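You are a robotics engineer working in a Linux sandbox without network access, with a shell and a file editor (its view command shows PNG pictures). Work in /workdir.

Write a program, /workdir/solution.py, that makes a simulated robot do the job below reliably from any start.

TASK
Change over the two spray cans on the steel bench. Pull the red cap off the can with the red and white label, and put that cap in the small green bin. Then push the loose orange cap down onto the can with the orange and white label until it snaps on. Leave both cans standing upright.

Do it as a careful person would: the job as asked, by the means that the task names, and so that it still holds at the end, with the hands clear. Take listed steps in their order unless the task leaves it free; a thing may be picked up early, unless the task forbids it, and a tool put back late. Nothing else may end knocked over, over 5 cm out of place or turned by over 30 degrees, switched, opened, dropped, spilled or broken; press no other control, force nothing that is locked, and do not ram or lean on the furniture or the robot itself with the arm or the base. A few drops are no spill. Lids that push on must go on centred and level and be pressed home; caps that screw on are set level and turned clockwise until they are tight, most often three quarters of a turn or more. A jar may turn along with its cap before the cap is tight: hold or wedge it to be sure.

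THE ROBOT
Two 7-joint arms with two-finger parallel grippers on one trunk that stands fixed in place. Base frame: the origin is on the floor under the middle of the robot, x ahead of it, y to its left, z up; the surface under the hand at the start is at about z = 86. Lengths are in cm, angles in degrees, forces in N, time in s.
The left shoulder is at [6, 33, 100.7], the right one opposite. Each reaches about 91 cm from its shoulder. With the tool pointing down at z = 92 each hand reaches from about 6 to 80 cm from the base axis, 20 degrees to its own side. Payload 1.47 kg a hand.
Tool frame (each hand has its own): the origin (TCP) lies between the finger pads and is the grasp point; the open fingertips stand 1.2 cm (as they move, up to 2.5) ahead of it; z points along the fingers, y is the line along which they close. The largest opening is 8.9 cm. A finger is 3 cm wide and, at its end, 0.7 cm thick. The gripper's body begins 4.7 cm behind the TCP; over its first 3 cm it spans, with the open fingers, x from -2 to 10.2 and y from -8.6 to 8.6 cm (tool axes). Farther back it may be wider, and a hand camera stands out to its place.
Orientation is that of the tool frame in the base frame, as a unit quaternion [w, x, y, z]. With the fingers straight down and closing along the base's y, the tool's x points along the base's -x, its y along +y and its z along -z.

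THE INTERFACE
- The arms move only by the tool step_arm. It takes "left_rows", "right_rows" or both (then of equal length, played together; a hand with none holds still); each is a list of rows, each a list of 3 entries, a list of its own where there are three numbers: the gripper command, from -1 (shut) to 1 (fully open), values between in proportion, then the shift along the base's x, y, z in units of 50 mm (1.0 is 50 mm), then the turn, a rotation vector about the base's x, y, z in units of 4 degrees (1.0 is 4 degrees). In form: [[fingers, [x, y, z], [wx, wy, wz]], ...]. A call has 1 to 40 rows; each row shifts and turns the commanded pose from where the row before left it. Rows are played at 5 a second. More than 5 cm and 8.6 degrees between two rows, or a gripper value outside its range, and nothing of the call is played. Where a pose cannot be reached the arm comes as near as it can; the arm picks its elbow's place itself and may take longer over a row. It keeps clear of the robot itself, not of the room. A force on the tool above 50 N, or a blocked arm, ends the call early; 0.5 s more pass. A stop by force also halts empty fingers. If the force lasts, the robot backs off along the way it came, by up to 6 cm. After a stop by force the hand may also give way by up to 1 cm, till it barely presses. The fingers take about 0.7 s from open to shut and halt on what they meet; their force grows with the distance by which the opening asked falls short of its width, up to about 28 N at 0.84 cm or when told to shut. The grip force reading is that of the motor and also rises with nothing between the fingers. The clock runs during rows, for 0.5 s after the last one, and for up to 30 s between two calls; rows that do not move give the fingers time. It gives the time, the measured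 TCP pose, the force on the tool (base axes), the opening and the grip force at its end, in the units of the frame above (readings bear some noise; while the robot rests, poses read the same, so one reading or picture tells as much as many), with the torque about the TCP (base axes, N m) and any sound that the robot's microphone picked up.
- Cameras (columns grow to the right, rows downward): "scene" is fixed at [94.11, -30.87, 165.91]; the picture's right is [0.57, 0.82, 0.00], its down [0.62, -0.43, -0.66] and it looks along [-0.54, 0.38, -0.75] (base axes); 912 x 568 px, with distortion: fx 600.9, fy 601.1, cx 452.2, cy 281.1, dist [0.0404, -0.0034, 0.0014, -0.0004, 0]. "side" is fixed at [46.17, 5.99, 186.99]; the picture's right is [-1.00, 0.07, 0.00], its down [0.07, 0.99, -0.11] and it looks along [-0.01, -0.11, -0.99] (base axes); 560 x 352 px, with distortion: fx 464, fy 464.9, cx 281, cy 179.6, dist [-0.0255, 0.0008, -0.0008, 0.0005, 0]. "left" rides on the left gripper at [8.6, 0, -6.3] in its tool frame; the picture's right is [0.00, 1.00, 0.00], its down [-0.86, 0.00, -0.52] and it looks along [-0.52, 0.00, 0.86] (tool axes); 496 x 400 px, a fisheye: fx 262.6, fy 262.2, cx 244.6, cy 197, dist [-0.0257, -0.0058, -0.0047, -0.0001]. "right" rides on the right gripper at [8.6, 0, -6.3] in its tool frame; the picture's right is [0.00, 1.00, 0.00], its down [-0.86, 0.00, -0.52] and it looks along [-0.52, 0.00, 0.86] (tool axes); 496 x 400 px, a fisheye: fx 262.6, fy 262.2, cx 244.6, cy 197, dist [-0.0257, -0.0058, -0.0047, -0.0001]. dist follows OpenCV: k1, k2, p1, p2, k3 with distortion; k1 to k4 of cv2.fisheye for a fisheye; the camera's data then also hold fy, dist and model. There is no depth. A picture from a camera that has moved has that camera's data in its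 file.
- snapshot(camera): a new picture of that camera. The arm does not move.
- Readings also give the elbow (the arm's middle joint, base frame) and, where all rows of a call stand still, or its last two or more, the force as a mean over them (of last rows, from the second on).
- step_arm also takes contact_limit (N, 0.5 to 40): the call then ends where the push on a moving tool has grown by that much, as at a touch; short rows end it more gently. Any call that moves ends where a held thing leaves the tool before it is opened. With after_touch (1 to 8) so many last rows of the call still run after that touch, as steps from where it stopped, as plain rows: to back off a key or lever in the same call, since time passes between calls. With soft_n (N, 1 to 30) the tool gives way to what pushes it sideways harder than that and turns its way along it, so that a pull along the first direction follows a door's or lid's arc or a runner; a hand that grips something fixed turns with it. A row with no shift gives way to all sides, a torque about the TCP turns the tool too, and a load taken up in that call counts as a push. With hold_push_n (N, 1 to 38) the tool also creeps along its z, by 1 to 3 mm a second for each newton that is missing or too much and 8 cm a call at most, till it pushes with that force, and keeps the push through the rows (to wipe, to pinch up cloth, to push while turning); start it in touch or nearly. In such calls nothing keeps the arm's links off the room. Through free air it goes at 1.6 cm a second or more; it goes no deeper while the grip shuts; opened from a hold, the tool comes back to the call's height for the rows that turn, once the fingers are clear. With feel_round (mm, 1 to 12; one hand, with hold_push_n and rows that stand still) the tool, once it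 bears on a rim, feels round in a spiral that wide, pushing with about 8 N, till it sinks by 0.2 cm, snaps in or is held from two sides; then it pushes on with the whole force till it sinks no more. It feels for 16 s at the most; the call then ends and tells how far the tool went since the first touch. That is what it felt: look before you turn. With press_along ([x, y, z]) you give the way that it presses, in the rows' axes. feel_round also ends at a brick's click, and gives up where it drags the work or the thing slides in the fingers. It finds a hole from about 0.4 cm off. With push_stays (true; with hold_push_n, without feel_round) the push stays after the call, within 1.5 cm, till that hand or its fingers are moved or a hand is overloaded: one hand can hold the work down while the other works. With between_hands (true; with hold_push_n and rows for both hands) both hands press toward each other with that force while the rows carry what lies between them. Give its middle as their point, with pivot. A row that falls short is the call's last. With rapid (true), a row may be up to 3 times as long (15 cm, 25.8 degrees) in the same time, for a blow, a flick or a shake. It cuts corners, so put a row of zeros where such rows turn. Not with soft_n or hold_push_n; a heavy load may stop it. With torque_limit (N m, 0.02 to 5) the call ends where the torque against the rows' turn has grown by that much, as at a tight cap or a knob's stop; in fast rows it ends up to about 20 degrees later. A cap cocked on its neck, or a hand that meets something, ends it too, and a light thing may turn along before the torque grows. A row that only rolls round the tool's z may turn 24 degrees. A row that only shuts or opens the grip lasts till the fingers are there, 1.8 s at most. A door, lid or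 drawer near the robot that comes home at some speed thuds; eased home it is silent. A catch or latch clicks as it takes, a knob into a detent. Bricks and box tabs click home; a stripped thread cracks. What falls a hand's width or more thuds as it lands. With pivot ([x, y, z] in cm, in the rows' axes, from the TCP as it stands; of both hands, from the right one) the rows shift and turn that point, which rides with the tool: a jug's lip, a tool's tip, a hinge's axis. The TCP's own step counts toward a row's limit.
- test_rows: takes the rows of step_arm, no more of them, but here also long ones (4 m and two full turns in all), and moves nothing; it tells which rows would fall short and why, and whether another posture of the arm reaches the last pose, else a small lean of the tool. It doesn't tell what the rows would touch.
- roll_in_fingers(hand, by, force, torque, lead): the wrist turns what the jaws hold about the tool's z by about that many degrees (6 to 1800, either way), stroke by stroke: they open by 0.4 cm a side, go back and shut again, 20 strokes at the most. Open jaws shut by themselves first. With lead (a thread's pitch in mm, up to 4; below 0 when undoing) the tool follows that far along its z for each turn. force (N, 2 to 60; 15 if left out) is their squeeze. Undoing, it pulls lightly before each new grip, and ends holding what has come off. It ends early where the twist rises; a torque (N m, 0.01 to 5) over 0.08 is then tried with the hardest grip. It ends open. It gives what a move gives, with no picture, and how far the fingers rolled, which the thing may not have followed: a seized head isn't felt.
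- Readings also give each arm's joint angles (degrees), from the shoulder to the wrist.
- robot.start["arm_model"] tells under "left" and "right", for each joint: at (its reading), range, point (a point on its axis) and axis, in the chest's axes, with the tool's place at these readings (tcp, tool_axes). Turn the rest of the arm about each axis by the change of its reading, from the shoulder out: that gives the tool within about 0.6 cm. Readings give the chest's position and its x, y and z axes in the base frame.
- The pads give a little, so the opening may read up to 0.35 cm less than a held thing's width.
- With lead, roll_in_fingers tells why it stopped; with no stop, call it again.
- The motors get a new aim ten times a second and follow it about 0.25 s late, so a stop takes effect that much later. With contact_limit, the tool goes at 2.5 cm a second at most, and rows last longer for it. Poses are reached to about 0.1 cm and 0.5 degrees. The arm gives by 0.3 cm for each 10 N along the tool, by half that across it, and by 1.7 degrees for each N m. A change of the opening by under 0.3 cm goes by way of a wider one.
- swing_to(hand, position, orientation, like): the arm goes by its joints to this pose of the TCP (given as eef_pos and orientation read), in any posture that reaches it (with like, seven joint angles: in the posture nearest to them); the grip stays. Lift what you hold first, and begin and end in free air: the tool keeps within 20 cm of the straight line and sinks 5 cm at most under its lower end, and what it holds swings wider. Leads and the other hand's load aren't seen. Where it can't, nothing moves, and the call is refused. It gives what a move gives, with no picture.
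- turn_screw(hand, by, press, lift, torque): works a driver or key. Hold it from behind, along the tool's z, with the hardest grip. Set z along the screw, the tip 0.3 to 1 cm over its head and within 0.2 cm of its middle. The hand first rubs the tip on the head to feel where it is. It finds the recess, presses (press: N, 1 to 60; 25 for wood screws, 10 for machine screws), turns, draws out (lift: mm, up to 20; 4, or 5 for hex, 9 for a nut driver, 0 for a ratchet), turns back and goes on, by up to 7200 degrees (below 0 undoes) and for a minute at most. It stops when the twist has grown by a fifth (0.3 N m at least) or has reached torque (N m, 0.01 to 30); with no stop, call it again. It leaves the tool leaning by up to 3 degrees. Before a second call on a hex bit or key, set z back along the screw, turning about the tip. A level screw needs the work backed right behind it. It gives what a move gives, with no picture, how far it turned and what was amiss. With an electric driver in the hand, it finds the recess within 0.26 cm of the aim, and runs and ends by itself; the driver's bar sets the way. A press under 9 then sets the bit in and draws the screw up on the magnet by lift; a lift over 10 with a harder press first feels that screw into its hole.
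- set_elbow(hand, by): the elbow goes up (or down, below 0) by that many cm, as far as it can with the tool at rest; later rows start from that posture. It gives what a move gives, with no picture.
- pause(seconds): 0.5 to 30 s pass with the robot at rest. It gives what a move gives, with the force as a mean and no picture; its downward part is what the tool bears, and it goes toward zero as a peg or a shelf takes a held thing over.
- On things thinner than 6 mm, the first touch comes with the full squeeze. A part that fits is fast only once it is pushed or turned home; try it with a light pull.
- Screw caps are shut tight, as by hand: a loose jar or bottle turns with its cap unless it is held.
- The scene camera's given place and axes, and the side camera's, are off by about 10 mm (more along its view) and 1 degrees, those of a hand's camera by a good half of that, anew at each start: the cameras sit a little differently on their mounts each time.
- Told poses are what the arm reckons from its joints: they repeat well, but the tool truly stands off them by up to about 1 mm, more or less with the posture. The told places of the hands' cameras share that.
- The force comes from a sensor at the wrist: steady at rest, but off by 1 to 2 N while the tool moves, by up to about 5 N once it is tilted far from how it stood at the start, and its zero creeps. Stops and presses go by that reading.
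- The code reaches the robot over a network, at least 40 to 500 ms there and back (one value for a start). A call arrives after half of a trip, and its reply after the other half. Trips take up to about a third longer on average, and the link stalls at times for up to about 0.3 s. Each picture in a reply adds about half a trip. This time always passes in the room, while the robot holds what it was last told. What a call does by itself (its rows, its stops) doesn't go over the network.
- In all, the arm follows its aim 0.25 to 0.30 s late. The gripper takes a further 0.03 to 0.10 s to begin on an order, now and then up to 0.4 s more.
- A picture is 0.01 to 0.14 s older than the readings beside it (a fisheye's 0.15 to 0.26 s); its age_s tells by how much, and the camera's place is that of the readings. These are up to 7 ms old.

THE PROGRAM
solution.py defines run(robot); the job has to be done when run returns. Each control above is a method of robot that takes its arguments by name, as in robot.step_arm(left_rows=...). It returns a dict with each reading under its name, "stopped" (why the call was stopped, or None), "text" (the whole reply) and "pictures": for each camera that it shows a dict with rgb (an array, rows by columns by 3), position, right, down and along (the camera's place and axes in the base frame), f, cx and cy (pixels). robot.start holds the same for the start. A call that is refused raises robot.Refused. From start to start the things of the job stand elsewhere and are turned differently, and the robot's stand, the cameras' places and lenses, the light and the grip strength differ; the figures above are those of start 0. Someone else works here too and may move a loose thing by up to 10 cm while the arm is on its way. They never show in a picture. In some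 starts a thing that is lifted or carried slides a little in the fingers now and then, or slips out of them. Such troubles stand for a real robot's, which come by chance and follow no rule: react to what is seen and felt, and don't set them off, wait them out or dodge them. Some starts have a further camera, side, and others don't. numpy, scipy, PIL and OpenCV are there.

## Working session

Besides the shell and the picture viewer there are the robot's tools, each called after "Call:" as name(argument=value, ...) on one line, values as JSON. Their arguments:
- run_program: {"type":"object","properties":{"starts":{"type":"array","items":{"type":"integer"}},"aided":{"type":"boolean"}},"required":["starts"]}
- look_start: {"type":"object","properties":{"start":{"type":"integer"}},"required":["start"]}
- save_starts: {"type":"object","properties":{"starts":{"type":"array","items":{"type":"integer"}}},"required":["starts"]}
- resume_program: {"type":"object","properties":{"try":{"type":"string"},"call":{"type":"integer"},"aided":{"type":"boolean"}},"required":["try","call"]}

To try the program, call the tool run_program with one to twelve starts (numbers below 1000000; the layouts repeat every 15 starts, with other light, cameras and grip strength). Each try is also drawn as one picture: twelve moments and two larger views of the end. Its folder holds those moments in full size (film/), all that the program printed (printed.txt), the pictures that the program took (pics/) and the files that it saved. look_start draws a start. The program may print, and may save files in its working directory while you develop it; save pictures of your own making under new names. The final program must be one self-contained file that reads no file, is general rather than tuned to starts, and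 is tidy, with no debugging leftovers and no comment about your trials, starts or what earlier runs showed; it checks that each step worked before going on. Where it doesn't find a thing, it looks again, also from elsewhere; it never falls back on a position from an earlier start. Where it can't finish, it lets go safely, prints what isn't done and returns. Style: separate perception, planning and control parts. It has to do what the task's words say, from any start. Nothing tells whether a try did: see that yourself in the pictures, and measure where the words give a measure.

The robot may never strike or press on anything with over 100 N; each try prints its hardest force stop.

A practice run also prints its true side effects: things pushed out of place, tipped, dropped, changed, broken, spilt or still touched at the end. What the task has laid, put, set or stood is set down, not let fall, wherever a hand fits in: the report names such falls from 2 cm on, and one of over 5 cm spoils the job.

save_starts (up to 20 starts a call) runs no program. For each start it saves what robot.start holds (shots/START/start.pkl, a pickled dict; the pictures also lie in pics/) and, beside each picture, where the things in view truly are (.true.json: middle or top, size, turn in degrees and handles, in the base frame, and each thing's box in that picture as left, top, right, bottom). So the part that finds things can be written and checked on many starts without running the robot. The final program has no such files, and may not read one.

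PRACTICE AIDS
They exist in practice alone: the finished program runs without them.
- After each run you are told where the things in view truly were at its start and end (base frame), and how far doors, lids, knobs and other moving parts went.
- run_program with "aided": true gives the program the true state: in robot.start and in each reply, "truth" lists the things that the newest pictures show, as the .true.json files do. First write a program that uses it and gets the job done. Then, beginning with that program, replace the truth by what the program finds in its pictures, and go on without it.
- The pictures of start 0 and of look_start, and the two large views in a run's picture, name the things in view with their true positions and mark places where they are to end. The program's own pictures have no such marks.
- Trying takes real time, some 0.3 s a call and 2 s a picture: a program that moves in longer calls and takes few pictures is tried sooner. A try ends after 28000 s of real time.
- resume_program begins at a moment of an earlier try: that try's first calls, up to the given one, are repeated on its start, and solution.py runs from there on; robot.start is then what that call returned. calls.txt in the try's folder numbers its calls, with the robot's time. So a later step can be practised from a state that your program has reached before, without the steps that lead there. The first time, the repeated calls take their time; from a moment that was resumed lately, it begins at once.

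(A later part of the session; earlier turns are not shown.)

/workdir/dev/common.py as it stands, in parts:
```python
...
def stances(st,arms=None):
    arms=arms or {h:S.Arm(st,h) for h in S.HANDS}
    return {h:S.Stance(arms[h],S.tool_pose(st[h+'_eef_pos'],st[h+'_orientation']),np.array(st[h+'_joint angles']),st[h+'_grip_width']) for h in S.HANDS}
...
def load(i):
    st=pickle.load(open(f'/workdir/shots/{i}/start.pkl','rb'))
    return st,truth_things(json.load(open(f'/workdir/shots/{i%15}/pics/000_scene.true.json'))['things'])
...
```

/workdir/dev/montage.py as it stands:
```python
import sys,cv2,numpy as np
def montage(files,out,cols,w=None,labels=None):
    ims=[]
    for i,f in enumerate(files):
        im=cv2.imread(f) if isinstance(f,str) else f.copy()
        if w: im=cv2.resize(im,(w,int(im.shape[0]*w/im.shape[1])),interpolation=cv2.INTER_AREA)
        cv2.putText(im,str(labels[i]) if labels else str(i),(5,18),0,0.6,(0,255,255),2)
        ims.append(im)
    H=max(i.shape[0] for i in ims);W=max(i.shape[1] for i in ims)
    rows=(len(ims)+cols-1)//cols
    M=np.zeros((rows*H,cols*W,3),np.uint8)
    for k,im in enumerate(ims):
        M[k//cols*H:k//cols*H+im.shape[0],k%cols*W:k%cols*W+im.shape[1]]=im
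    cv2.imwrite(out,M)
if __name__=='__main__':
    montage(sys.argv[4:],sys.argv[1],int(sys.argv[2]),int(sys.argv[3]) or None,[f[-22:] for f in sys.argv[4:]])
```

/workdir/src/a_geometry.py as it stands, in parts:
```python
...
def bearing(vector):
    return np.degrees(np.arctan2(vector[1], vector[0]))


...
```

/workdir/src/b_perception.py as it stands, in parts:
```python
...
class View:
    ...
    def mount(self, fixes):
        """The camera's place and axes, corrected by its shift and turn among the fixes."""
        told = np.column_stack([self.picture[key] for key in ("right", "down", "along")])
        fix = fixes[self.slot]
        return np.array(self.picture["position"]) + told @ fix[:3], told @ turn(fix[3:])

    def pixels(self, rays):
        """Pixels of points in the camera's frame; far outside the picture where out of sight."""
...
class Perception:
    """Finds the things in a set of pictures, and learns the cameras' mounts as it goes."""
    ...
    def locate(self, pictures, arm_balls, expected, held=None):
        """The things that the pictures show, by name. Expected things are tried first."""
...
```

```bash
cd /workdir && cat src/b_perception.py && cat dev/common.py dev/p1.py
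```

```text
# ======================================================================================
# Perception: coloured outlines are fitted in all pictures at once. The same fit corrects
# the cameras' mounts, which are told only roughly.
# ======================================================================================

CAMERAS = ("scene", "side", "left", "right")
MOUNT_DOUBT = {"scene": 1.0, "side": 1.0, "left": 0.5, "right": 0.5}     # cm, and degrees
COLOURS = {"red": (357, 13, 0.33), "orange": (26, 14, 0.40), "green": (128, 45, 0.22)}
GRID = np.stack(np.meshgrid(np.arange(12, 110, 0.5), np.arange(-65, 65, 0.5), indexing="ij"), -1)
CAP_PROFILE = ((3.3, -2.3), (3.3, 1.6), (3.2, 1.95), (2.95, 2.2), (2.6, 2.3))
CAP_HULL = np.vstack([ring(r, z, np.arange(0, 360, 7.5)) for r, z in CAP_PROFILE])
BIN_HULL = np.vstack([rectangle(BIN_RIM, BIN_HEIGHT), rectangle(BIN_RIM, BIN_HEIGHT - 0.5),
                      rectangle(BIN_FOOT, 0.0)])
OUTLINE_POINTS = 40


def ramp(values, middle, width):
    return np.clip((values - middle) / width + 0.5, 0, 1)


def sample(image, pixels):
    """Values of a one-channel image at pixels (..., 2), zero outside."""
    flat = pixels.reshape(-1, 2).astype(np.float32)
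    block = np.resize(flat, (len(flat) // 512 + 1, 512, 2))
    values = cv2.remap(image, block, None, cv2.INTER_LINEAR)
    return values.ravel()[:len(flat)].reshape(pixels.shape[:-1])


class View:
    """One picture: where each colour is in it, and how its camera maps points to pixels."""

    def __init__(self, camera, picture):
        self.picture = picture
        self.slot = slice(6 * CAMERAS.index(camera), 6 * CAMERAS.index(camera) + 6)
        rgb = cv2.GaussianBlur(np.asarray(picture["rgb"], np.float32), (0, 0), 0.6)
        _, saturation, value = cv2.split(cv2.cvtColor(rgb, cv2.COLOR_RGB2HSV))
        greys = rgb[(saturation < 0.4) & (value > 60) & (value < 240)]
        if len(greys):
            rgb = rgb / np.median(greys / greys.mean(1, keepdims=True), 0)
        hue, saturation, value = cv2.split(cv2.cvtColor(rgb, cv2.COLOR_RGB2HSV))
        chroma = saturation * value
        self.strength, self.share = {}, {}
        for colour, (middle, spread, least_saturation) in COLOURS.items():
            in_hue = 1 - ramp(np.abs((hue - middle + 180) % 360 - 180), spread, 6)
            self.strength[colour] = in_hue * chroma
            self.share[colour] = (in_hue * ramp(saturation, least_saturation, 0.2)
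                                  * ramp(chroma, 40 * least_saturation, 8))

    def mount(self, fixes):
        """The camera's place and axes, corrected by its shift and turn among the fixes."""
        told = np.column_stack([self.picture[key] for key in ("right", "down", "along")])
        fix = fixes[self.slot]
        return np.array(self.picture["position"]) + told @ fix[:3], told @ turn(fix[3:])

    def pixels(self, rays):
        """Pixels of points in the camera's frame; far outside the picture where out of sight."""
        picture, k = self.picture, self.picture.get("dist", np.zeros(5))
        depth = np.maximum(rays[..., 2], 1e-3)
        x, y = rays[..., 0] / depth, rays[..., 1] / depth
        r2 = x * x + y * y + 1e-12
        if picture.get("model") == "fisheye":
            angle = np.arctan(np.sqrt(r2))
            a2 = angle * angle
            scale = angle * (1 + a2 * (k[0] + a2 * (k[1] + a2 * (k[2] + a2 * k[3])))) / np.sqrt(r2)
            u, v = x * scale, y * scale
        else:
            scale = 1 + r2 * (k[0] + r2 * (k[1] + r2 * k[4]))
            u = x * scale + 2 * k[2] * x * y + k[3] * (r2 + 2 * x * x)
            v = y * scale + 2 * k[3] * x * y + k[2] * (r2 + 2 * y * y)
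        pixels = np.stack([picture["cx"] + picture["f"] * u,
                           picture["cy"] + picture.get("fy", picture["f"]) * v], -1)
        pixels[r2 > 3.0] = -1000
        return pixels

    def frames(self, pixels):
        """Whether pixels lie well within the picture."""
        rows, columns = self.share["red"].shape
        return ((pixels > 4) & (pixels < [columns - 5, rows - 5])).all(-1)


@dataclass
class Sighting:
    """Edges found in one view for points of a thing's outline."""
    view: View
    points: np.ndarray               # in the thing's frame
    edges: np.ndarray                # pixels
    normals: np.ndarray
    scale: float                     # pixels to the cm
    expected: int                    # how many points were in plain sight


@dataclass
class Match:
    """A thing fitted to the pictures."""
    thing: Thing
    sightings: list
    support: float                   # whole outlines' worth of edges that agree
    quality: float                   # their share of the outline in plain sight

    @property
    def merit(self):
        return self.support * self.quality * (1.0 if self.thing.upright else 0.75)


def outline(thing, eye):
    """Points, in the thing's frame, where its colour ends as seen from the eye, and tangents."""
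    eye = thing.local(eye)
    if thing.kind == "can":
        arc = 0.85 * np.degrees(np.arccos(RADIUS / max(length(eye[:2]), RADIUS)))
        angles = bearing(eye) + np.linspace(-arc, arc, OUTLINE_POINTS // 2)
        along = ring(1.0, 0.0, angles + 90)
        return np.vstack([ring(RADIUS, z, angles) for z in CAN_BAND]), np.vstack([-along, along])
    corners = CAP_HULL if thing.kind == "cap" else BIN_HULL
    rays = (corners - eye) @ frame_about(-eye)
    flat = (100 * rays[:, :2] / np.maximum(rays[:, 2:], 0.1)).astype(np.float32)
    hull = cv2.convexHull(flat, returnPoints=False).ravel()
    hull = np.r_[hull, hull[0]]
    run_up = np.r_[0, np.cumsum(length(np.diff(flat[hull], axis=0)))]
    marks = (np.arange(OUTLINE_POINTS) + 0.5) / OUTLINE_POINTS * run_up[-1]
    before, points, after = [
        np.column_stack([np.interp(marks + lead, run_up, corners[hull, i]) for i in range(3)])
        for lead in np.array([-0.01, 0, 0.01]) * run_up[-1]]
    keep = np.full(OUTLINE_POINTS, True)
    if thing.kind == "bin":          # under the overhanging rim the hull is not the outline
        keep = (points[:, 2] < 0.3) | (points[:, 2] > BIN_HEIGHT - 0.6)
    return points[keep], unit(after - before)[keep]


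def hidden(points, eye, balls, solids):
    """Whether the arms' balls or other things stand between the eye and the points."""
    rays, far = unit(points - eye), length(points - eye)
    centres = balls[:, :3] - eye
    clear = length(centres) > balls[:, 3] + 1.5          # not the camera's own housing
    centres, radii = centres[clear], balls[clear, 3]
    along = rays @ centres.T
    struck = length(centres) ** 2 - along ** 2 < radii ** 2
    result = (struck & (along > 0) & (along < far[:, None])).any(1)
    on_the_way = points[:, None] - np.arange(0.5, 25, 0.6)[:, None] * rays[:, None]
    for solid in solids:
        result |= (solid.distance(on_the_way) < 0).any(1)
    return result


def find_edges(view, thing, fixes, blockers, reach, slack):
    """Seek the thing's edges within reach of its outline, which may first slide by slack."""
    eye, axes = view.mount(fixes)
    points, tangents = outline(thing, eye)
    world = points @ thing.axes.T + thing.place
    pixels = view.pixels((world - eye) @ axes)
    keep = view.frames(pixels) & ~hidden(world, eye, *blockers)
    scale = view.picture["f"] / length(thing.place - eye)
    if thing.kind == "can":          # from steeply above the band is too thin to be seen
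        keep &= scale * (length(thing.local(eye)[:2]) - RADIUS) > 1.3 * length(thing.place - eye)
    if keep.sum() < 5:
        return None
    along = unit(view.pixels((world + 0.05 * tangents @ thing.axes.T - eye) @ axes) - pixels)
    points, pixels, normals = points[keep], pixels[keep], along[keep, ::-1] * [1, -1]
    share, strength = view.share[thing.colour], view.strength[thing.colour]
    if slack:
        steps = scale * np.arange(-slack, slack + 0.1, 0.25)
        slides = np.stack(np.meshgrid(steps, steps), -1).reshape(-1, 1, 2)
        across = max(0.35 * scale, 1.5) * normals
        contrast = sample(share, pixels + slides - across) - sample(share, pixels + slides + across)
        gain = contrast.mean(1) - 0.15 * (length(slides[:, 0]) / (scale * slack)) ** 2
        pixels = pixels + slides[gain.argmax()]
    count = int(2 * max(reach * scale, 2.5))
    offsets = np.arange(-count, count + 1) / 2
    line = pixels[:, None] + offsets[:, None] * normals[:, None]
    inner, outer = [sample(share, line + d * normals[:, None]) for d in (-1.5, 2.5)]
    fall = sample(strength, line - normals[:, None]) - sample(strength, line + normals[:, None])
    best = (fall * inner * (1 - outer)).argmax(1)
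    rows = np.arange(len(best))
    found = ((inner - outer)[rows, best] > 0.4) & (np.abs(best - count) < count)
    weights = np.maximum(fall - 0.5 * fall[rows, best, None], 0) + 1e-9
    weights *= np.abs(offsets - offsets[best, None]) <= 2
    edges = pixels + (weights @ offsets / weights.sum(1))[:, None] * normals
    return Sighting(view, points[found], edges[found], normals[found], scale, len(points))


def misfit(sighting, thing, fixes):
    """Pixels from the edges to the outline, and how they change with the mount and the thing."""
    view = sighting.view
    eye, axes = view.mount(fixes)
    spokes = sighting.points @ thing.axes.T
    rays = (spokes + thing.place - eye) @ axes
    nudges = np.vstack([np.zeros(3), 0.01 * np.eye(3)])[:, None]
    errors = ((view.pixels(rays + nudges) - sighting.edges) * sighting.normals).sum(-1)
    slope = (errors[1:] - errors[0]).T / 0.01
    in_base = slope @ axes.T
    return (errors[0], np.hstack([-slope, np.cross(slope, rays)]),
            np.hstack([in_base, np.cross(spokes, in_base)]))


def pattern(kind):
    """Points round a thing's place that should show its colour, and points that should not.

    A can's have their x toward the eye, a cap's their z, and a bin's are in its own frame.
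    """
    if kind == "can":
        front = np.array([0, -20, 20, -40, 40, -60, 60])
        return (ring(RADIUS, np.mean(CAN_BAND), front),
                np.vstack([ring(RADIUS + 1.0, 0.0, 1.5 * front), ring(RADIUS, 7.0, front),
                           ring(RADIUS, 9.0, front)]))
    if kind == "cap":
        round_about = np.arange(0, 360, 30)
        return (np.vstack([ring(r, 0.0, round_about[::n]) for r, n in ((1.6, 4), (2.2, 2), (3, 1))]),
                ring(4.5, 0.0, round_about))
    return (np.vstack([ring(3.5, BIN_HEIGHT, [0, 120, 240]), rectangle(BIN_FOOT - 1, 0.0),
                       rectangle(BIN_RIM - 0.9, BIN_HEIGHT, 4)]),
            rectangle(BIN_RIM + 1.2, BIN_HEIGHT, 4))


def votes(view, fixes, kind, colour, places, yaws):
    """How well the thing's pattern fits the view at each place (n, 3) and yaw."""
    eye, axes = view.mount(fixes)
    coloured, plain = pattern(kind)

    def shown(points, at, frames):
        world = points @ np.swapaxes(frames, -1, -2) + at[:, None]
        return sample(view.share[colour], view.pixels((world - eye) @ axes))

    def facing(at, yaw):
        if kind == "bin":
            return turn(np.radians(yaw) * UP)
        if kind == "cap":
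            return frame_about(eye - at)
        toward = unit((eye - at) * [1, 1, 0])
        return np.stack([toward, np.cross(UP, toward), np.broadcast_to(UP, toward.shape)], -1)

    result = np.zeros((len(yaws), len(places)), np.float32)
    likely = shown(coloured[:3], places, facing(places, 0)).max(1) > 0.3
    at = places[likely]
    for i, yaw in enumerate(yaws if len(at) else ()):
        frames = facing(at, yaw)
        result[i, likely] = (shown(coloured, at, frames).mean(1)
                             * (1 - shown(plain, at, frames).mean(1))) ** 2
    return result


class Perception:
    """Finds the things in a set of pictures, and learns the cameras' mounts as it goes."""

    def __init__(self):
        self.fixes = np.zeros(6 * len(CAMERAS))
        doubt = [MOUNT_DOUBT[camera] * np.repeat([1.0, np.radians(1.0)], 3) for camera in CAMERAS]
        self.doubt = np.diag(np.concatenate(doubt) ** 2)
        self.least_doubt = 0.03 ** 2 * self.doubt
        self.views, self.balls, self.solids = [], None, {}

    def locate(self, pictures, arm_balls, expected, held=None):
        """The things that the pictures show, by name. Expected things are tried first."""
        self.views = [View(camera, picture) for camera, picture in pictures.items()]
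        self.balls, self.solids = arm_balls, dict(expected)
        matches = {}
        for name in ("red can", "orange can", "green bin", "red cap", "orange cap"):
            match = self.search(name, expected.get(name), name == held)
            if match and match.support > 0.4 and match.quality > 0.45:
                matches[name] = match
                self.solids[name] = match.thing
        if not matches:
            return {}
        things = [match.thing for match in matches.values()]
        sightings = [match.sightings for match in matches.values()]
        things, fixes, _ = self.adjust(things, sightings, self.fixes, (8, 4, 2, 1, 1))
        sightings = [self.sight(thing, fixes, 0.3) for thing in things]
        things, self.fixes, doubt = self.adjust(things, sightings, fixes, (1, 1))
        self.doubt = doubt + self.least_doubt
        return dict(zip(matches, things))

    def search(self, name, expected, is_held):
        """The best match for a thing, from ever wider guesses until one is convincing."""
        best = None
        for guesses in self.guesses(name, expected, is_held):
            matches = [self.fit(guess) for guess in guesses] + ([best] if best else [])
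            best = max(matches, key=lambda match: match.merit, default=None)
            if best and best.support > 0.6 and best.quality > (0.8 if "cap" in name else 0.6):
                break
        return best

    def guesses(self, name, expected, is_held):
        """Rounds of guesses: as expected, then standing anywhere, then lying any way up."""
        colour, kind = name.split()
        if expected:
            yield [expected]
        if is_held:
            yield [replace(expected, axes=turn(expected.axes @ tilt) @ expected.axes)
                   for tilt in ring(0.4, 0.0, np.arange(0, 360, 60))]
        elif kind != "cap":
            yield self.peaks(kind, colour, BENCH)
        else:
            on_bench = self.peaks(kind, colour, CAP_ON_BENCH)
            on_can = self.peaks(kind, colour, CAP_ON_CAN)
            yield on_bench + on_can + [replace(cap, axes=frame_about(-UP)) for cap in on_bench]
            leans = np.vstack([UP, -UP, ring(1.0, 0.0, np.arange(0, 360, 45)),
                               ring(1.0, 1.0, np.arange(0, 360, 90)),
                               ring(1.0, -1.0, np.arange(45, 360, 90))])
            raised = self.peaks(kind, colour, CAP_ON_BENCH + BIN_HEIGHT * 0.7)
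            spots = [self.fit(replace(cap, upright=False))
                     for cap in on_bench[:1] + raised[:1] + on_can[:1]]
            if spots:
                spot = max(spots, key=lambda match: match.merit).thing
                yield [replace(spot, axes=frame_about(lean)) for lean in leans]

    def slack(self, view, place):
        """How far a thing may seem out of place in a view because of the camera's mount."""
        spread = np.sqrt(np.diag(self.doubt)[view.slot])
        far = length(place - view.picture["position"])
        return min(2 * np.hypot(spread[:2].max(), far * spread[3:5].max()), 4.5)

    def peaks(self, kind, colour, height):
        """The two places at this height where the views together best show such a thing."""
        stride = 2 if kind != "can" else 1
        yaws = np.arange(0, 180, 10) if kind == "bin" else [0]
        grid = GRID[::stride, ::stride]
        places = np.insert(grid.reshape(-1, 2), 2, height, axis=1)
        total = np.zeros((len(yaws), len(places)))
        for view in self.views:
            size = 2 * int(self.slack(view, places.mean(0)) / (0.5 * stride) + 0.5) + 1
            disc = cv2.getStructuringElement(cv2.MORPH_ELLIPSE, (size, size))
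            for i, layer in enumerate(votes(view, self.fixes, kind, colour, places, yaws)):
                spread = cv2.dilate(layer.reshape(grid.shape[:2]), disc)
                total[i] += cv2.GaussianBlur(spread, (size, size), 0).ravel()
        found = []
        while len(found) < 2 and total.max() > 0.1:
            yaw, cell = np.unravel_index(total.argmax(), total.shape)
            found.append(Thing(kind, colour, places[cell], turn(np.radians(yaws[yaw]) * UP)))
            total[:, length(places - places[cell]) < 2 * RADIUS] = 0
        return found

    def sight(self, thing, fixes, reach, slide=False):
        """The thing's edges in all views that show it."""
        others = [solid for solid in self.solids.values()
                  if (solid.kind, solid.colour) != (thing.kind, thing.colour)]
        sightings = [find_edges(view, thing, fixes, (self.balls, others), reach,
                                0.75 + self.slack(view, thing.place) if slide else 0)
                     for view in self.views]
        return [sighting for sighting in sightings if sighting]

    def fit(self, thing):
        """Draw a guess onto the edges near it and rate the result."""
        fixes = self.fixes
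        reaches = (0.8, 0.4) if thing.upright else (1.2, 0.8, 0.5, 0.3)
        for reach in reaches:
            sightings = self.sight(thing, fixes, reach, slide=reach == reaches[0])
            (thing,), fixes, _ = self.adjust([thing], [sightings], fixes, (10 * reach, 2, 1))
        agreeing = sum((np.abs(misfit(s, thing, fixes)[0]) < 0.8 + 0.08 * s.scale).sum()
                       for s in sightings)
        in_sight = sum(sighting.expected for sighting in sightings)
        return Match(thing, sightings, agreeing / OUTLINE_POINTS, agreeing / max(in_sight, 1))

    def adjust(self, things, sightings, fixes, tolerances):
        """Robust least squares for the things' poses and the mounts: one step a tolerance.

        Returns the things, the fixes and the fixes' covariance.
        """
        mounts = len(fixes)
        size = mounts + 6 * len(things)
        trust = np.linalg.inv(self.doubt)
        for tolerance in tolerances:
            normal, pull = np.zeros((size, size)), np.zeros(size)
            normal[:mounts, :mounts], pull[:mounts] = trust, trust @ (self.fixes - fixes)
            for i, thing in enumerate(things):
                own = slice(mounts + 6 * i, mounts + 6 * i + 6)
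                stiffness = [0.01, 0.01, 1e8, 1e8, 1e8, 1] if thing.upright else [0.2] * 3 + [20] * 3
                normal[own, own] += np.diag(stiffness)
                for sighting in sightings[i]:
                    errors, by_mount, by_thing = misfit(sighting, thing, fixes)
                    slopes = np.zeros((len(errors), size))
                    slopes[:, sighting.view.slot], slopes[:, own] = by_mount, by_thing
                    # Edges err each by itself, and all together as a shift and as a swelling.
                    noise = np.diag(0.4 * (1 + (errors / tolerance) ** 2)) + 0.3
                    noise += (0.1 + (0.05 * sighting.scale) ** 2) * sighting.normals @ sighting.normals.T
                    weighted = np.linalg.solve(noise, slopes)
                    normal += slopes.T @ weighted
                    pull -= errors @ weighted
            step = np.linalg.solve(normal, pull)
            fixes = fixes + step[:mounts]
            things = [replace(thing, place=thing.place + move[:3], axes=turn(move[3:]) @ thing.axes)
                      for thing, move in zip(things, step[mounts:].reshape(-1, 6))]
        return things, fixes, np.linalg.inv(normal)[:mounts, :mounts]


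import os
os.environ['OMP_NUM_THREADS']='1'; os.environ['OPENBLAS_NUM_THREADS']='1'
import glob,pickle,json,time,sys,types
import numpy as np,cv2
np.set_printoptions(suppress=True,precision=2,linewidth=200)
src=''.join(open(f).read() for f in sorted(glob.glob('/workdir/src/[a-e]_*.py')))
open('/workdir/dev/sol.py','w').write(src)
import sol as S
from montage import montage
def stances(st,arms=None):
    arms=arms or {h:S.Arm(st,h) for h in S.HANDS}
    return {h:S.Stance(arms[h],S.tool_pose(st[h+'_eef_pos'],st[h+'_orientation']),np.array(st[h+'_joint angles']),st[h+'_grip_width']) for h in S.HANDS}
def truth_things(T):
    out={}; lids=[t for t in T if t['name']=='lid']
    for t in T:
        c=np.array(t['centre'],float)
        if t['name'].startswith('pene'): out['red can']=S.Thing('can','red',np.r_[c[:2],86],np.eye(3))
        if t['name'].startswith('brake'): out['orange can']=S.Thing('can','orange',np.r_[c[:2],86],np.eye(3))
        if t['name'].startswith('small'): out['green bin']=S.Thing('bin','green',np.r_[c[:2],86],S.turn(np.radians(t['yaw'])*S.UP))
        if t['name']=='lid':
            col='red' if c[2]>95 else 'orange'; out[col+' cap']=S.Thing('cap',col,c,np.eye(3))
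    return out
def load(i):
    st=pickle.load(open(f'/workdir/shots/{i}/start.pkl','rb'))
    return st,truth_things(json.load(open(f'/workdir/shots/{i%15}/pics/000_scene.true.json'))['things'])
def draw(P,things,z=2):
    ims=[]
    sights={n:P.sight(t,P.fixes,0.3) for n,t in things.items()}
    for v in P.views:
        im=cv2.resize(np.ascontiguousarray(v.picture['rgb'][...,::-1]),None,fx=z,fy=z,interpolation=cv2.INTER_CUBIC)
        eye,ax=v.mount(P.fixes); allp=[]
        for n,t in things.items():
            p,_=S.outline(t,eye); px=v.pixels((p@t.axes.T+t.place-eye)@ax); allp.append(px)
            for q in px: cv2.circle(im,tuple(int(round(a)) for a in (q+.5)*z-.5),2,(255,0,255),-1)
            for s in sights[n]:
                if s.view is v:
                    for q in s.edges: cv2.circle(im,tuple(int(round(a)) for a in (q+.5)*z-.5),1,(255,255,0),-1)
        if im.shape[1]>500*z and allp:
            c=np.median(np.vstack(allp),0)*z; x0=int(np.clip(c[0]-248*z,0,im.shape[1]-496*z)); y0=int(np.clip(c[1]-200*z,0,max(0,im.shape[0]-400*z))); im=im[y0:y0+400*z,x0:x0+496*z]
        ims.append(im)
    return ims
def err(t,T):
    e=t.place-T.place
    if t.kind=='bin': return np.r_[e[:2],(S.bearing(t.axes[:,0])-S.bearing(T.axes[:,0])+90)%180-90]
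    return e[:2] if t.upright and t.axis[2]>0 else np.r_[e,t.axis]
from common import *
for i in map(int,sys.argv[1:]):
    st,T=load(i); P=S.Perception(); t0=time.time()
    balls=np.vstack([s.balls() for s in stances(st).values()])
    th=P.locate(st['pictures'],balls,{}); dt=time.time()-t0
    o=''
    for n in T:
        if n in th: m=P.fit(th[n]); o+=f' | {n[0]+n[-3:]} {err(th[n],T[n])} {m.support:.1f} {m.quality:.2f}'
        else: o+=f' | {n} MISSING'
    print(i,len(P.views),f'{dt:.1f}s',o)
montage(draw(P,th),'m1.png',2)
```

```bash
cd /workdir && cat dev/lib0.py dev/e3.py; nproc; free -g
```

```text
import numpy as np, cv2, pickle, time
from scipy.spatial.transform import Rotation as Rot
def quat_to_R(q): return Rot.from_quat([q[1],q[2],q[3],q[0]]).as_matrix()
def R_to_quat(R):
    x,y,z,w=Rot.from_matrix(R).as_quat(); return [float(w),float(x),float(y),float(z)]
def skew(a): return np.array([[0,-a[2],a[1]],[a[2],0,-a[0]],[-a[1],a[0],0]])
def tool_R(az,pitch,up=True):
    """az: heading of the fingers; pitch below horizontal; up: camera above/outward"""
    a,p=np.radians([az,pitch])
    z=np.array([np.cos(a)*np.cos(p),np.sin(a)*np.cos(p),-np.sin(p)])
    x=np.array([np.cos(a)*np.sin(p),np.sin(a)*np.sin(p),np.cos(p)])*(1 if up else -1)
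    return np.stack([x,np.cross(z,x),z],1)
class Kin:
    def __init__(s,start,hand):
        m=start['arm_model'][hand]; c=np.array(start['chest position']); A=np.array(start['chest axes']).T
        s.at=np.array(m['at']); s.lo,s.hi=np.array(m['range']).T
        s.pt=np.array(m['point'])@A.T+c; ax=np.array(m['axis'])@A.T; s.ax=ax/np.linalg.norm(ax,axis=1)[:,None]
        s.tcp=A@np.array(m['tcp'])+c; s.R0=A@np.array(m['tool_axes']).T
    def frames(s,q):
        q=np.atleast_2d(q); d=np.radians(q-s.at); n=len(q)
        R=np.tile(np.eye(3),(n,1,1)); t=np.zeros((n,3)); Rs=[];ts=[]
        for j in range(7):
            K=skew(s.ax[j]); Rj=np.eye(3)+np.sin(d[:,j])[:,None,None]*K+(1-np.cos(d[:,j]))[:,None,None]*(K@K)
            tj=s.pt[j]-Rj@s.pt[j]
            t=t+np.einsum('nij,nj->ni',R,tj); R=R@Rj; Rs.append(R); ts.append(t)
        return np.stack(Rs,1),np.stack(ts,1)
    def fk(s,q):
        R,t=s.frames(q)
        return R[:,6]@s.tcp+t[:,6],R[:,6]@s.R0
    def pts(s,q):
        R,t=s.frames(q); return np.einsum('njab,jb->nja',R,s.pt)+t
    def ik(s,p,Rt,q0,iters=80,margin=3):
        q=np.atleast_2d(np.array(q0,float)).copy()
        for it in range(iters):
            R,t=s.frames(q); P=np.einsum('njab,jb->nja',R,s.pt)+t; A=np.einsum('njab,jb->nja',R,s.ax)
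            tcp=R[:,6]@s.tcp+t[:,6]; Rc=R[:,6]@s.R0
            e=np.concatenate([(p-tcp)/25,Rot.from_matrix(Rt@Rc.transpose(0,2,1)).as_rotvec()],1)
            J=np.concatenate([np.cross(A,tcp[:,None]-P)/25,A],2).transpose(0,2,1)
            dq=np.einsum('nij,ni->nj',J,np.linalg.solve(J@J.transpose(0,2,1)+1e-3*np.eye(6),e[...,None])[...,0])
            dq*=np.minimum(1,0.35/(np.abs(dq).max(1)+1e-9))[:,None]
            q=np.clip(q+np.degrees(dq),s.lo+margin,s.hi-margin)
        return q,np.linalg.norm(e,axis=1)*25
class Bot:
    def __init__(s,robot):
        s.r=robot; s.last=robot.start; s.g={'left':1.,'right':1.}; s.log=[]; s.shots=[]
        s.k={h:Kin(robot.start,h) for h in s.g} if 'arm_model' in robot.start else None
    def pose(s,h): return np.array(s.last[h+'_eef_pos']),quat_to_R(s.last[h+'_orientation'])
    def q(s,h): return np.array(s.last[h+'_joint angles'])
    def note(s,r,h,tag):
        s.last=r; s.log.append({k:v for k,v in r.items() if k!='pictures'})
        print(tag,h,'t',r['time_s'],'p',r[h+'_eef_pos'],'F',r[h+'_wrist_force'],'T',r[h+'_wrist_torque'],'w',r[h+'_grip_width'],r[h+'_grip_force'],'q',r[h+'_joint angles'],'stop',r['stopped'],{k:v for k,v in r.items() if not k.startswith(('left_','right_','chest')) and k not in('text','pictures','time_s','stopped','truth')})
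        return r
    def rows(s,h,p,R,v=2.,w=6.,n=None):
        p0,R0=s.pose(h); p=p0 if p is None else np.array(p,float); R=R0 if R is None else R
        d=p-p0; rv=np.degrees(Rot.from_matrix(R@R0.T).as_rotvec())
        n=n or max(1,int(np.ceil(max(np.linalg.norm(d)/v,np.linalg.norm(rv)/w))))
        return [[s.g[h],(d/n/5).tolist(),(rv/n/4).tolist()]]*n
    def move(s,h,p=None,R=None,v=2.,w=6.,**kw):
        rows=s.rows(h,p,R,v,w)
        for i in range(0,len(rows),40):
            r=s.note(s.r.step_arm(**{h+'_rows':rows[i:i+40]},**kw),h,'move')
            if r['stopped']: break
        return r
    def grip(s,h,g,n=1,**kw):
        s.g[h]=g; return s.note(s.r.step_arm(**{h+'_rows':[[g,[0,0,0],[0,0,0]]]*n},**kw),h,'grip')
    def swing(s,h,p,R,like=None):
        kw={} if like is None else {'like':[float(x) for x in like]}
        print('swing want',np.round(p,2),None if like is None else np.round(like,1))
        return s.note(s.r.swing_to(hand=h,position=[float(x) for x in p],orientation=R_to_quat(R),**kw),h,'swing')
    def snap(s,c):
        r=s.r.snapshot(camera=c); s.shots.append((c,r,{k:v for k,v in s.last.items() if k!='pictures'})); return r
    def save(s): pickle.dump({'log':s.log,'shots':s.shots,'start':s.r.start},open('log.pkl','wb'))
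    def joints(s,h,q1,p=None,R=None,step=45):
        k=s.k[h]; q0=s.q(h); n=int(np.ceil(np.abs((q1-q0)*[1,1,1,1,1,1,.3]).max()/step))
        for i in range(1,n+1):
            q=q0+(q1-q0)*i/n; pp,RR=k.fk(q); pp,RR=pp[0],RR[0]
            if i==n and p is not None: pp,RR=p,R
            s.swing(h,pp,RR,q)
    def go(s,h,p,R,like=None):
        rng=np.random.default_rng(0); p=np.array(p,float)
        k=s.k[h]; q0=s.q(h) if like is None else np.array(like,float)
        q,e=k.ik(p,R,np.vstack([q0,q0+rng.normal(0,40,(100,7))]))
        q=q[e<.05]
        if not len(q): print('no ik'); return False
        q=q[np.argmin(np.linalg.norm(q-q0,axis=1))]
        try: s.joints(h,q,p,R)
        except s.r.Refused as ex: print('refused',ex); return False
        return True
def run(robot):
    np.set_printoptions(suppress=True,precision=2,linewidth=200)
    b=Bot(robot)
    def tr():
        r=b.snap('scene')
        print('TRUTH',[(t['name'][:5],t['centre'],t['tilt'],t['foot_top_z']) for t in r['truth'] if abs(t['centre'][1]+14.8)<6])
        return np.array([t['centre'] for t in r['truth'] if t['name'].startswith('brake')][0])
    r=b.move('left',[36,35,125])
    RR=tool_R(100,90)
    b.go('right',[42,0,112],RR,[40,0,0,80,0,80,-60])
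    c=np.array([59,-14.8,0]); cap=[42,0]
    for k in range(3):
        b.move('right',[*cap,112],RR)
        b.move('right',[*cap,89],RR,v=1.5); b.grip('right',-1,3)
        b.move('right',[*cap,108],RR); b.move('right',[*c[:2],108],RR)
        if b.last['right_grip_width']>5: break
        b.grip('right',1,3); r=b.snap('right'); cap=[t['centre'][:2] for t in r['truth'] if t['name']=='lid' and t['centre'][2]<95][0]; print('again',cap)
        RR=tool_R(130,90)
    for off,lim in ((1.2,4),(0.7,6),(0.3,40)):
        p=np.array([c[0]+off,c[1],108])
        b.move('right',p,RR); b.snap('right'); p[2]=104.5
        b.move('right',p,RR); b.snap('right')
        if b.last['right_grip_width']<5: return
        for i in range(28):
            r=b.note(robot.step_arm(right_rows=[[-1,[0,0,-.03],[0,0,0]]]),'right','push')
            if r['right_wrist_force'][2]>lim or r['stopped']: break
        c=tr(); b.snap('right')
        if lim<40: p[2]=108; b.move('right',p,RR); c=tr()
    b.grip('right',1,3); p[2]=110; b.move('right',p,RR); tr(); b.snap('right')
    b.save()
2
               total        used        free      shared  buff/cache   available
Mem:               3           0           3           0           0           3
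Swap:              0           0           0
```

```bash
cd /workdir && ls runs/*/pics | head -120; cat dev/montage.py; cat shots/3/pics/000_scene.true.json | head -80
```

```text
runs/002_start0/pics:
000_left.json
000_left.png
000_right.json
000_right.png
000_scene.json
000_scene.png
000_side.json
000_side.png
012_right.json
012_right.png
013_scene.json
013_scene.png
015_right.json
015_right.png
016_scene.json
016_scene.png
020_right.json
020_right.png

runs/003_start0/pics:
000_left.json
000_left.png
000_right.json
000_right.png
000_scene.json
000_scene.png
000_side.json
000_side.png
011_scene.json
011_scene.png
012_side.json
012_side.png
015_scene.json
015_scene.png
016_side.json
016_side.png
018_scene.json
018_scene.png
019_right.json
019_right.png
021_scene.json
021_scene.png
022_right.json
022_right.png
033_left.json
033_left.png
034_scene.json
034_scene.png
037_left.json
037_left.png
040_right.json
040_right.png
043_scene.json
043_scene.png
044_right.json
044_right.png
045_left.json
045_left.png
063_scene.json
063_scene.png
064_right.json
064_right.png
065_left.json
065_left.png

runs/004_start0/pics:
000_left.json
000_left.png
000_right.json
000_right.png
000_scene.json
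000_scene.png
000_side.json
000_side.png
008_right.json
008_right.png
010_right.json
010_right.png
013_right.json
013_right.png
015_right.json
015_right.png
018_scene.json
018_scene.png
019_right.json
019_right.png
021_scene.json
021_scene.png
023_right.json
023_right.png
025_right.json
025_right.png
029_scene.json
029_scene.png
030_right.json
030_right.png
032_scene.json
032_scene.png
034_right.json
034_right.png
036_right.json
036_right.png
061_scene.json
061_scene.png
062_right.json
062_right.png
065_scene.json
065_scene.png
066_right.json
066_right.png

runs/005_start0/pics:
000_left.json
000_left.png
000_right.json
000_right.png
000_scene.json
000_scene.png
000_side.json
import sys,cv2,numpy as np
def montage(files,out,cols,w=None,labels=None):
    ims=[]
    for i,f in enumerate(files):
        im=cv2.imread(f) if isinstance(f,str) else f.copy()
        if w: im=cv2.resize(im,(w,int(im.shape[0]*w/im.shape[1])),interpolation=cv2.INTER_AREA)
        cv2.putText(im,str(labels[i]) if labels else str(i),(5,18),0,0.6,(0,255,255),2)
        ims.append(im)
    H=max(i.shape[0] for i in ims);W=max(i.shape[1] for i in ims)
    rows=(len(ims)+cols-1)//cols
    M=np.zeros((rows*H,cols*W,3),np.uint8)
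    for k,im in enumerate(ims):
        M[k//cols*H:k//cols*H+im.shape[0],k%cols*W:k%cols*W+im.shape[1]]=im
    cv2.imwrite(out,M)
if __name__=='__main__':
    montage(sys.argv[4:],sys.argv[1],int(sys.argv[2]),int(sys.argv[3]) or None,[f[-22:] for f in sys.argv[4:]])
{"time_s": 0.0, "things": [{"name": "penetrating oil can", "centre": [45.7, 17.0, 94.1], "size": [6.6, 6.6, 16.2], "yaw": -90.0, "tilt": 0, "foot_top_z": [86.0, 102.1], "box": [495, 412, 561, 519]}, {"name": "lid", "centre": [45.7, 17.0, 101.3], "size": [6.6, 6.6, 4.6], "yaw": -90.0, "tilt": 0, "foot_top_z": [99.0, 103.6], "box": [497, 355, 564, 431]}, {"name": "small green bin", "centre": [67.4, 8.6, 89.0], "size": [19.0, 14.0, 6.0], "yaw": 139.0, "tilt": 0, "foot_top_z": [86.0, 92.0], "box": [202, 377, 421, 542]}, {"name": "brake cleaner can", "centre": [45.7, -5.0, 94.1], "size": [6.6, 6.6, 16.2], "yaw": -90.0, "tilt": 0, "foot_top_z": [86.0, 102.1], "box": [445, 267, 496, 386]}, {"name": "lid", "centre": [42.0, 5.0, 88.3], "size": [6.6, 6.6, 4.6], "yaw": -90.0, "tilt": 0, "foot_top_z": [86.0, 90.5], "box": [495, 383, 498, 421]}]}
```

```bash
cd /workdir && python3 dev/montage.py dev/m1.png 3 0 runs/003_start0/pics/{033_left,037_left,040_right,044_right,045_left,019_right}.png runs/002_start0/pics/{012,015,020}_right.png
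```

```text
(no output)
```

View /workdir/dev/m1.png

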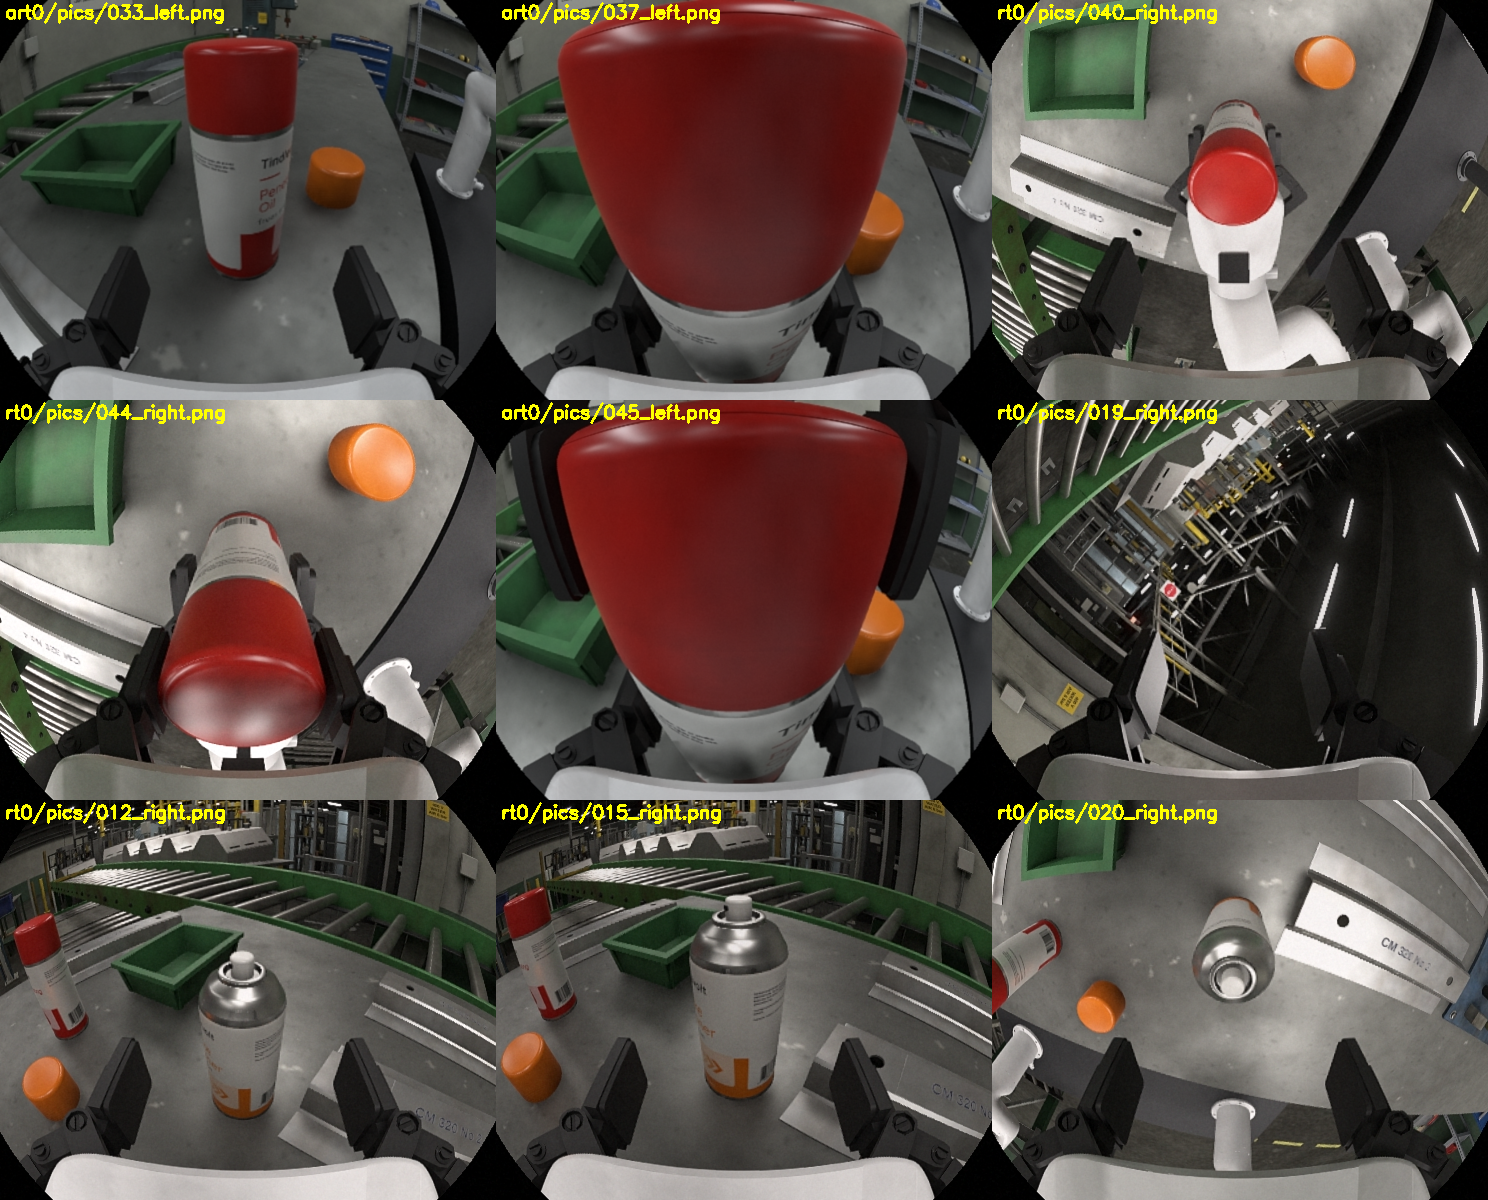

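View /workdir/shots/3/pics/000_scene.png

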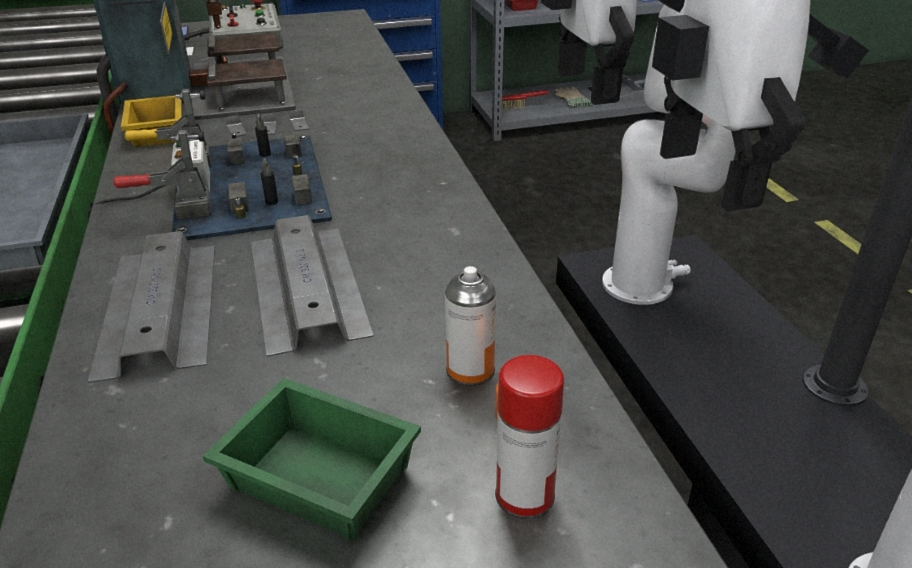

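```bash
cd /workdir/dev && cat > u1.py <<'E'
from common import *
ims=[];lab=[]
for i in [0,1,2,3,4,5,6,7,8,9,18,20]:
    st,T=load(i); P=S.Perception()
    balls=np.vstack([s.balls() for s in stances(st).values()])
    th=P.locate(st['pictures'],balls,{})
    off=th['red cap'].place-T['red cap'].place; off[2]=0
    for v in P.views[:1]:
        eye,ax=v.mount(P.fixes)
        for n in('red can','orange can'):
            c=T[n].place+off; b=S.bearing(eye-c)
            a=np.radians(b+np.linspace(-90,90,208)); z=np.linspace(14,-1,301)
            A,Z=np.meshgrid(a,z); w=np.stack([3.3*np.cos(A),3.3*np.sin(A),Z],-1)+c
            px=v.pixels((w-eye)@ax).astype(np.float32)
            im=cv2.remap(np.ascontiguousarray(v.picture['rgb'][...,::-1]),px,None,cv2.INTER_CUBIC)
            for h in range(0,14): cv2.line(im,(0,(14-h)*20),(8,(14-h)*20),(255,255,0),1); cv2.line(im,(100,(14-h)*20),(108,(14-h)*20),(255,255,0),1)
            ims.append(im); lab.append(f'{i} {b:.0f}')
print(list(st['pictures']))
montage(ims,'m1.png',8,None,lab)
E
python3 u1.py
```

```text
['scene', 'right', 'left', 'side']
```

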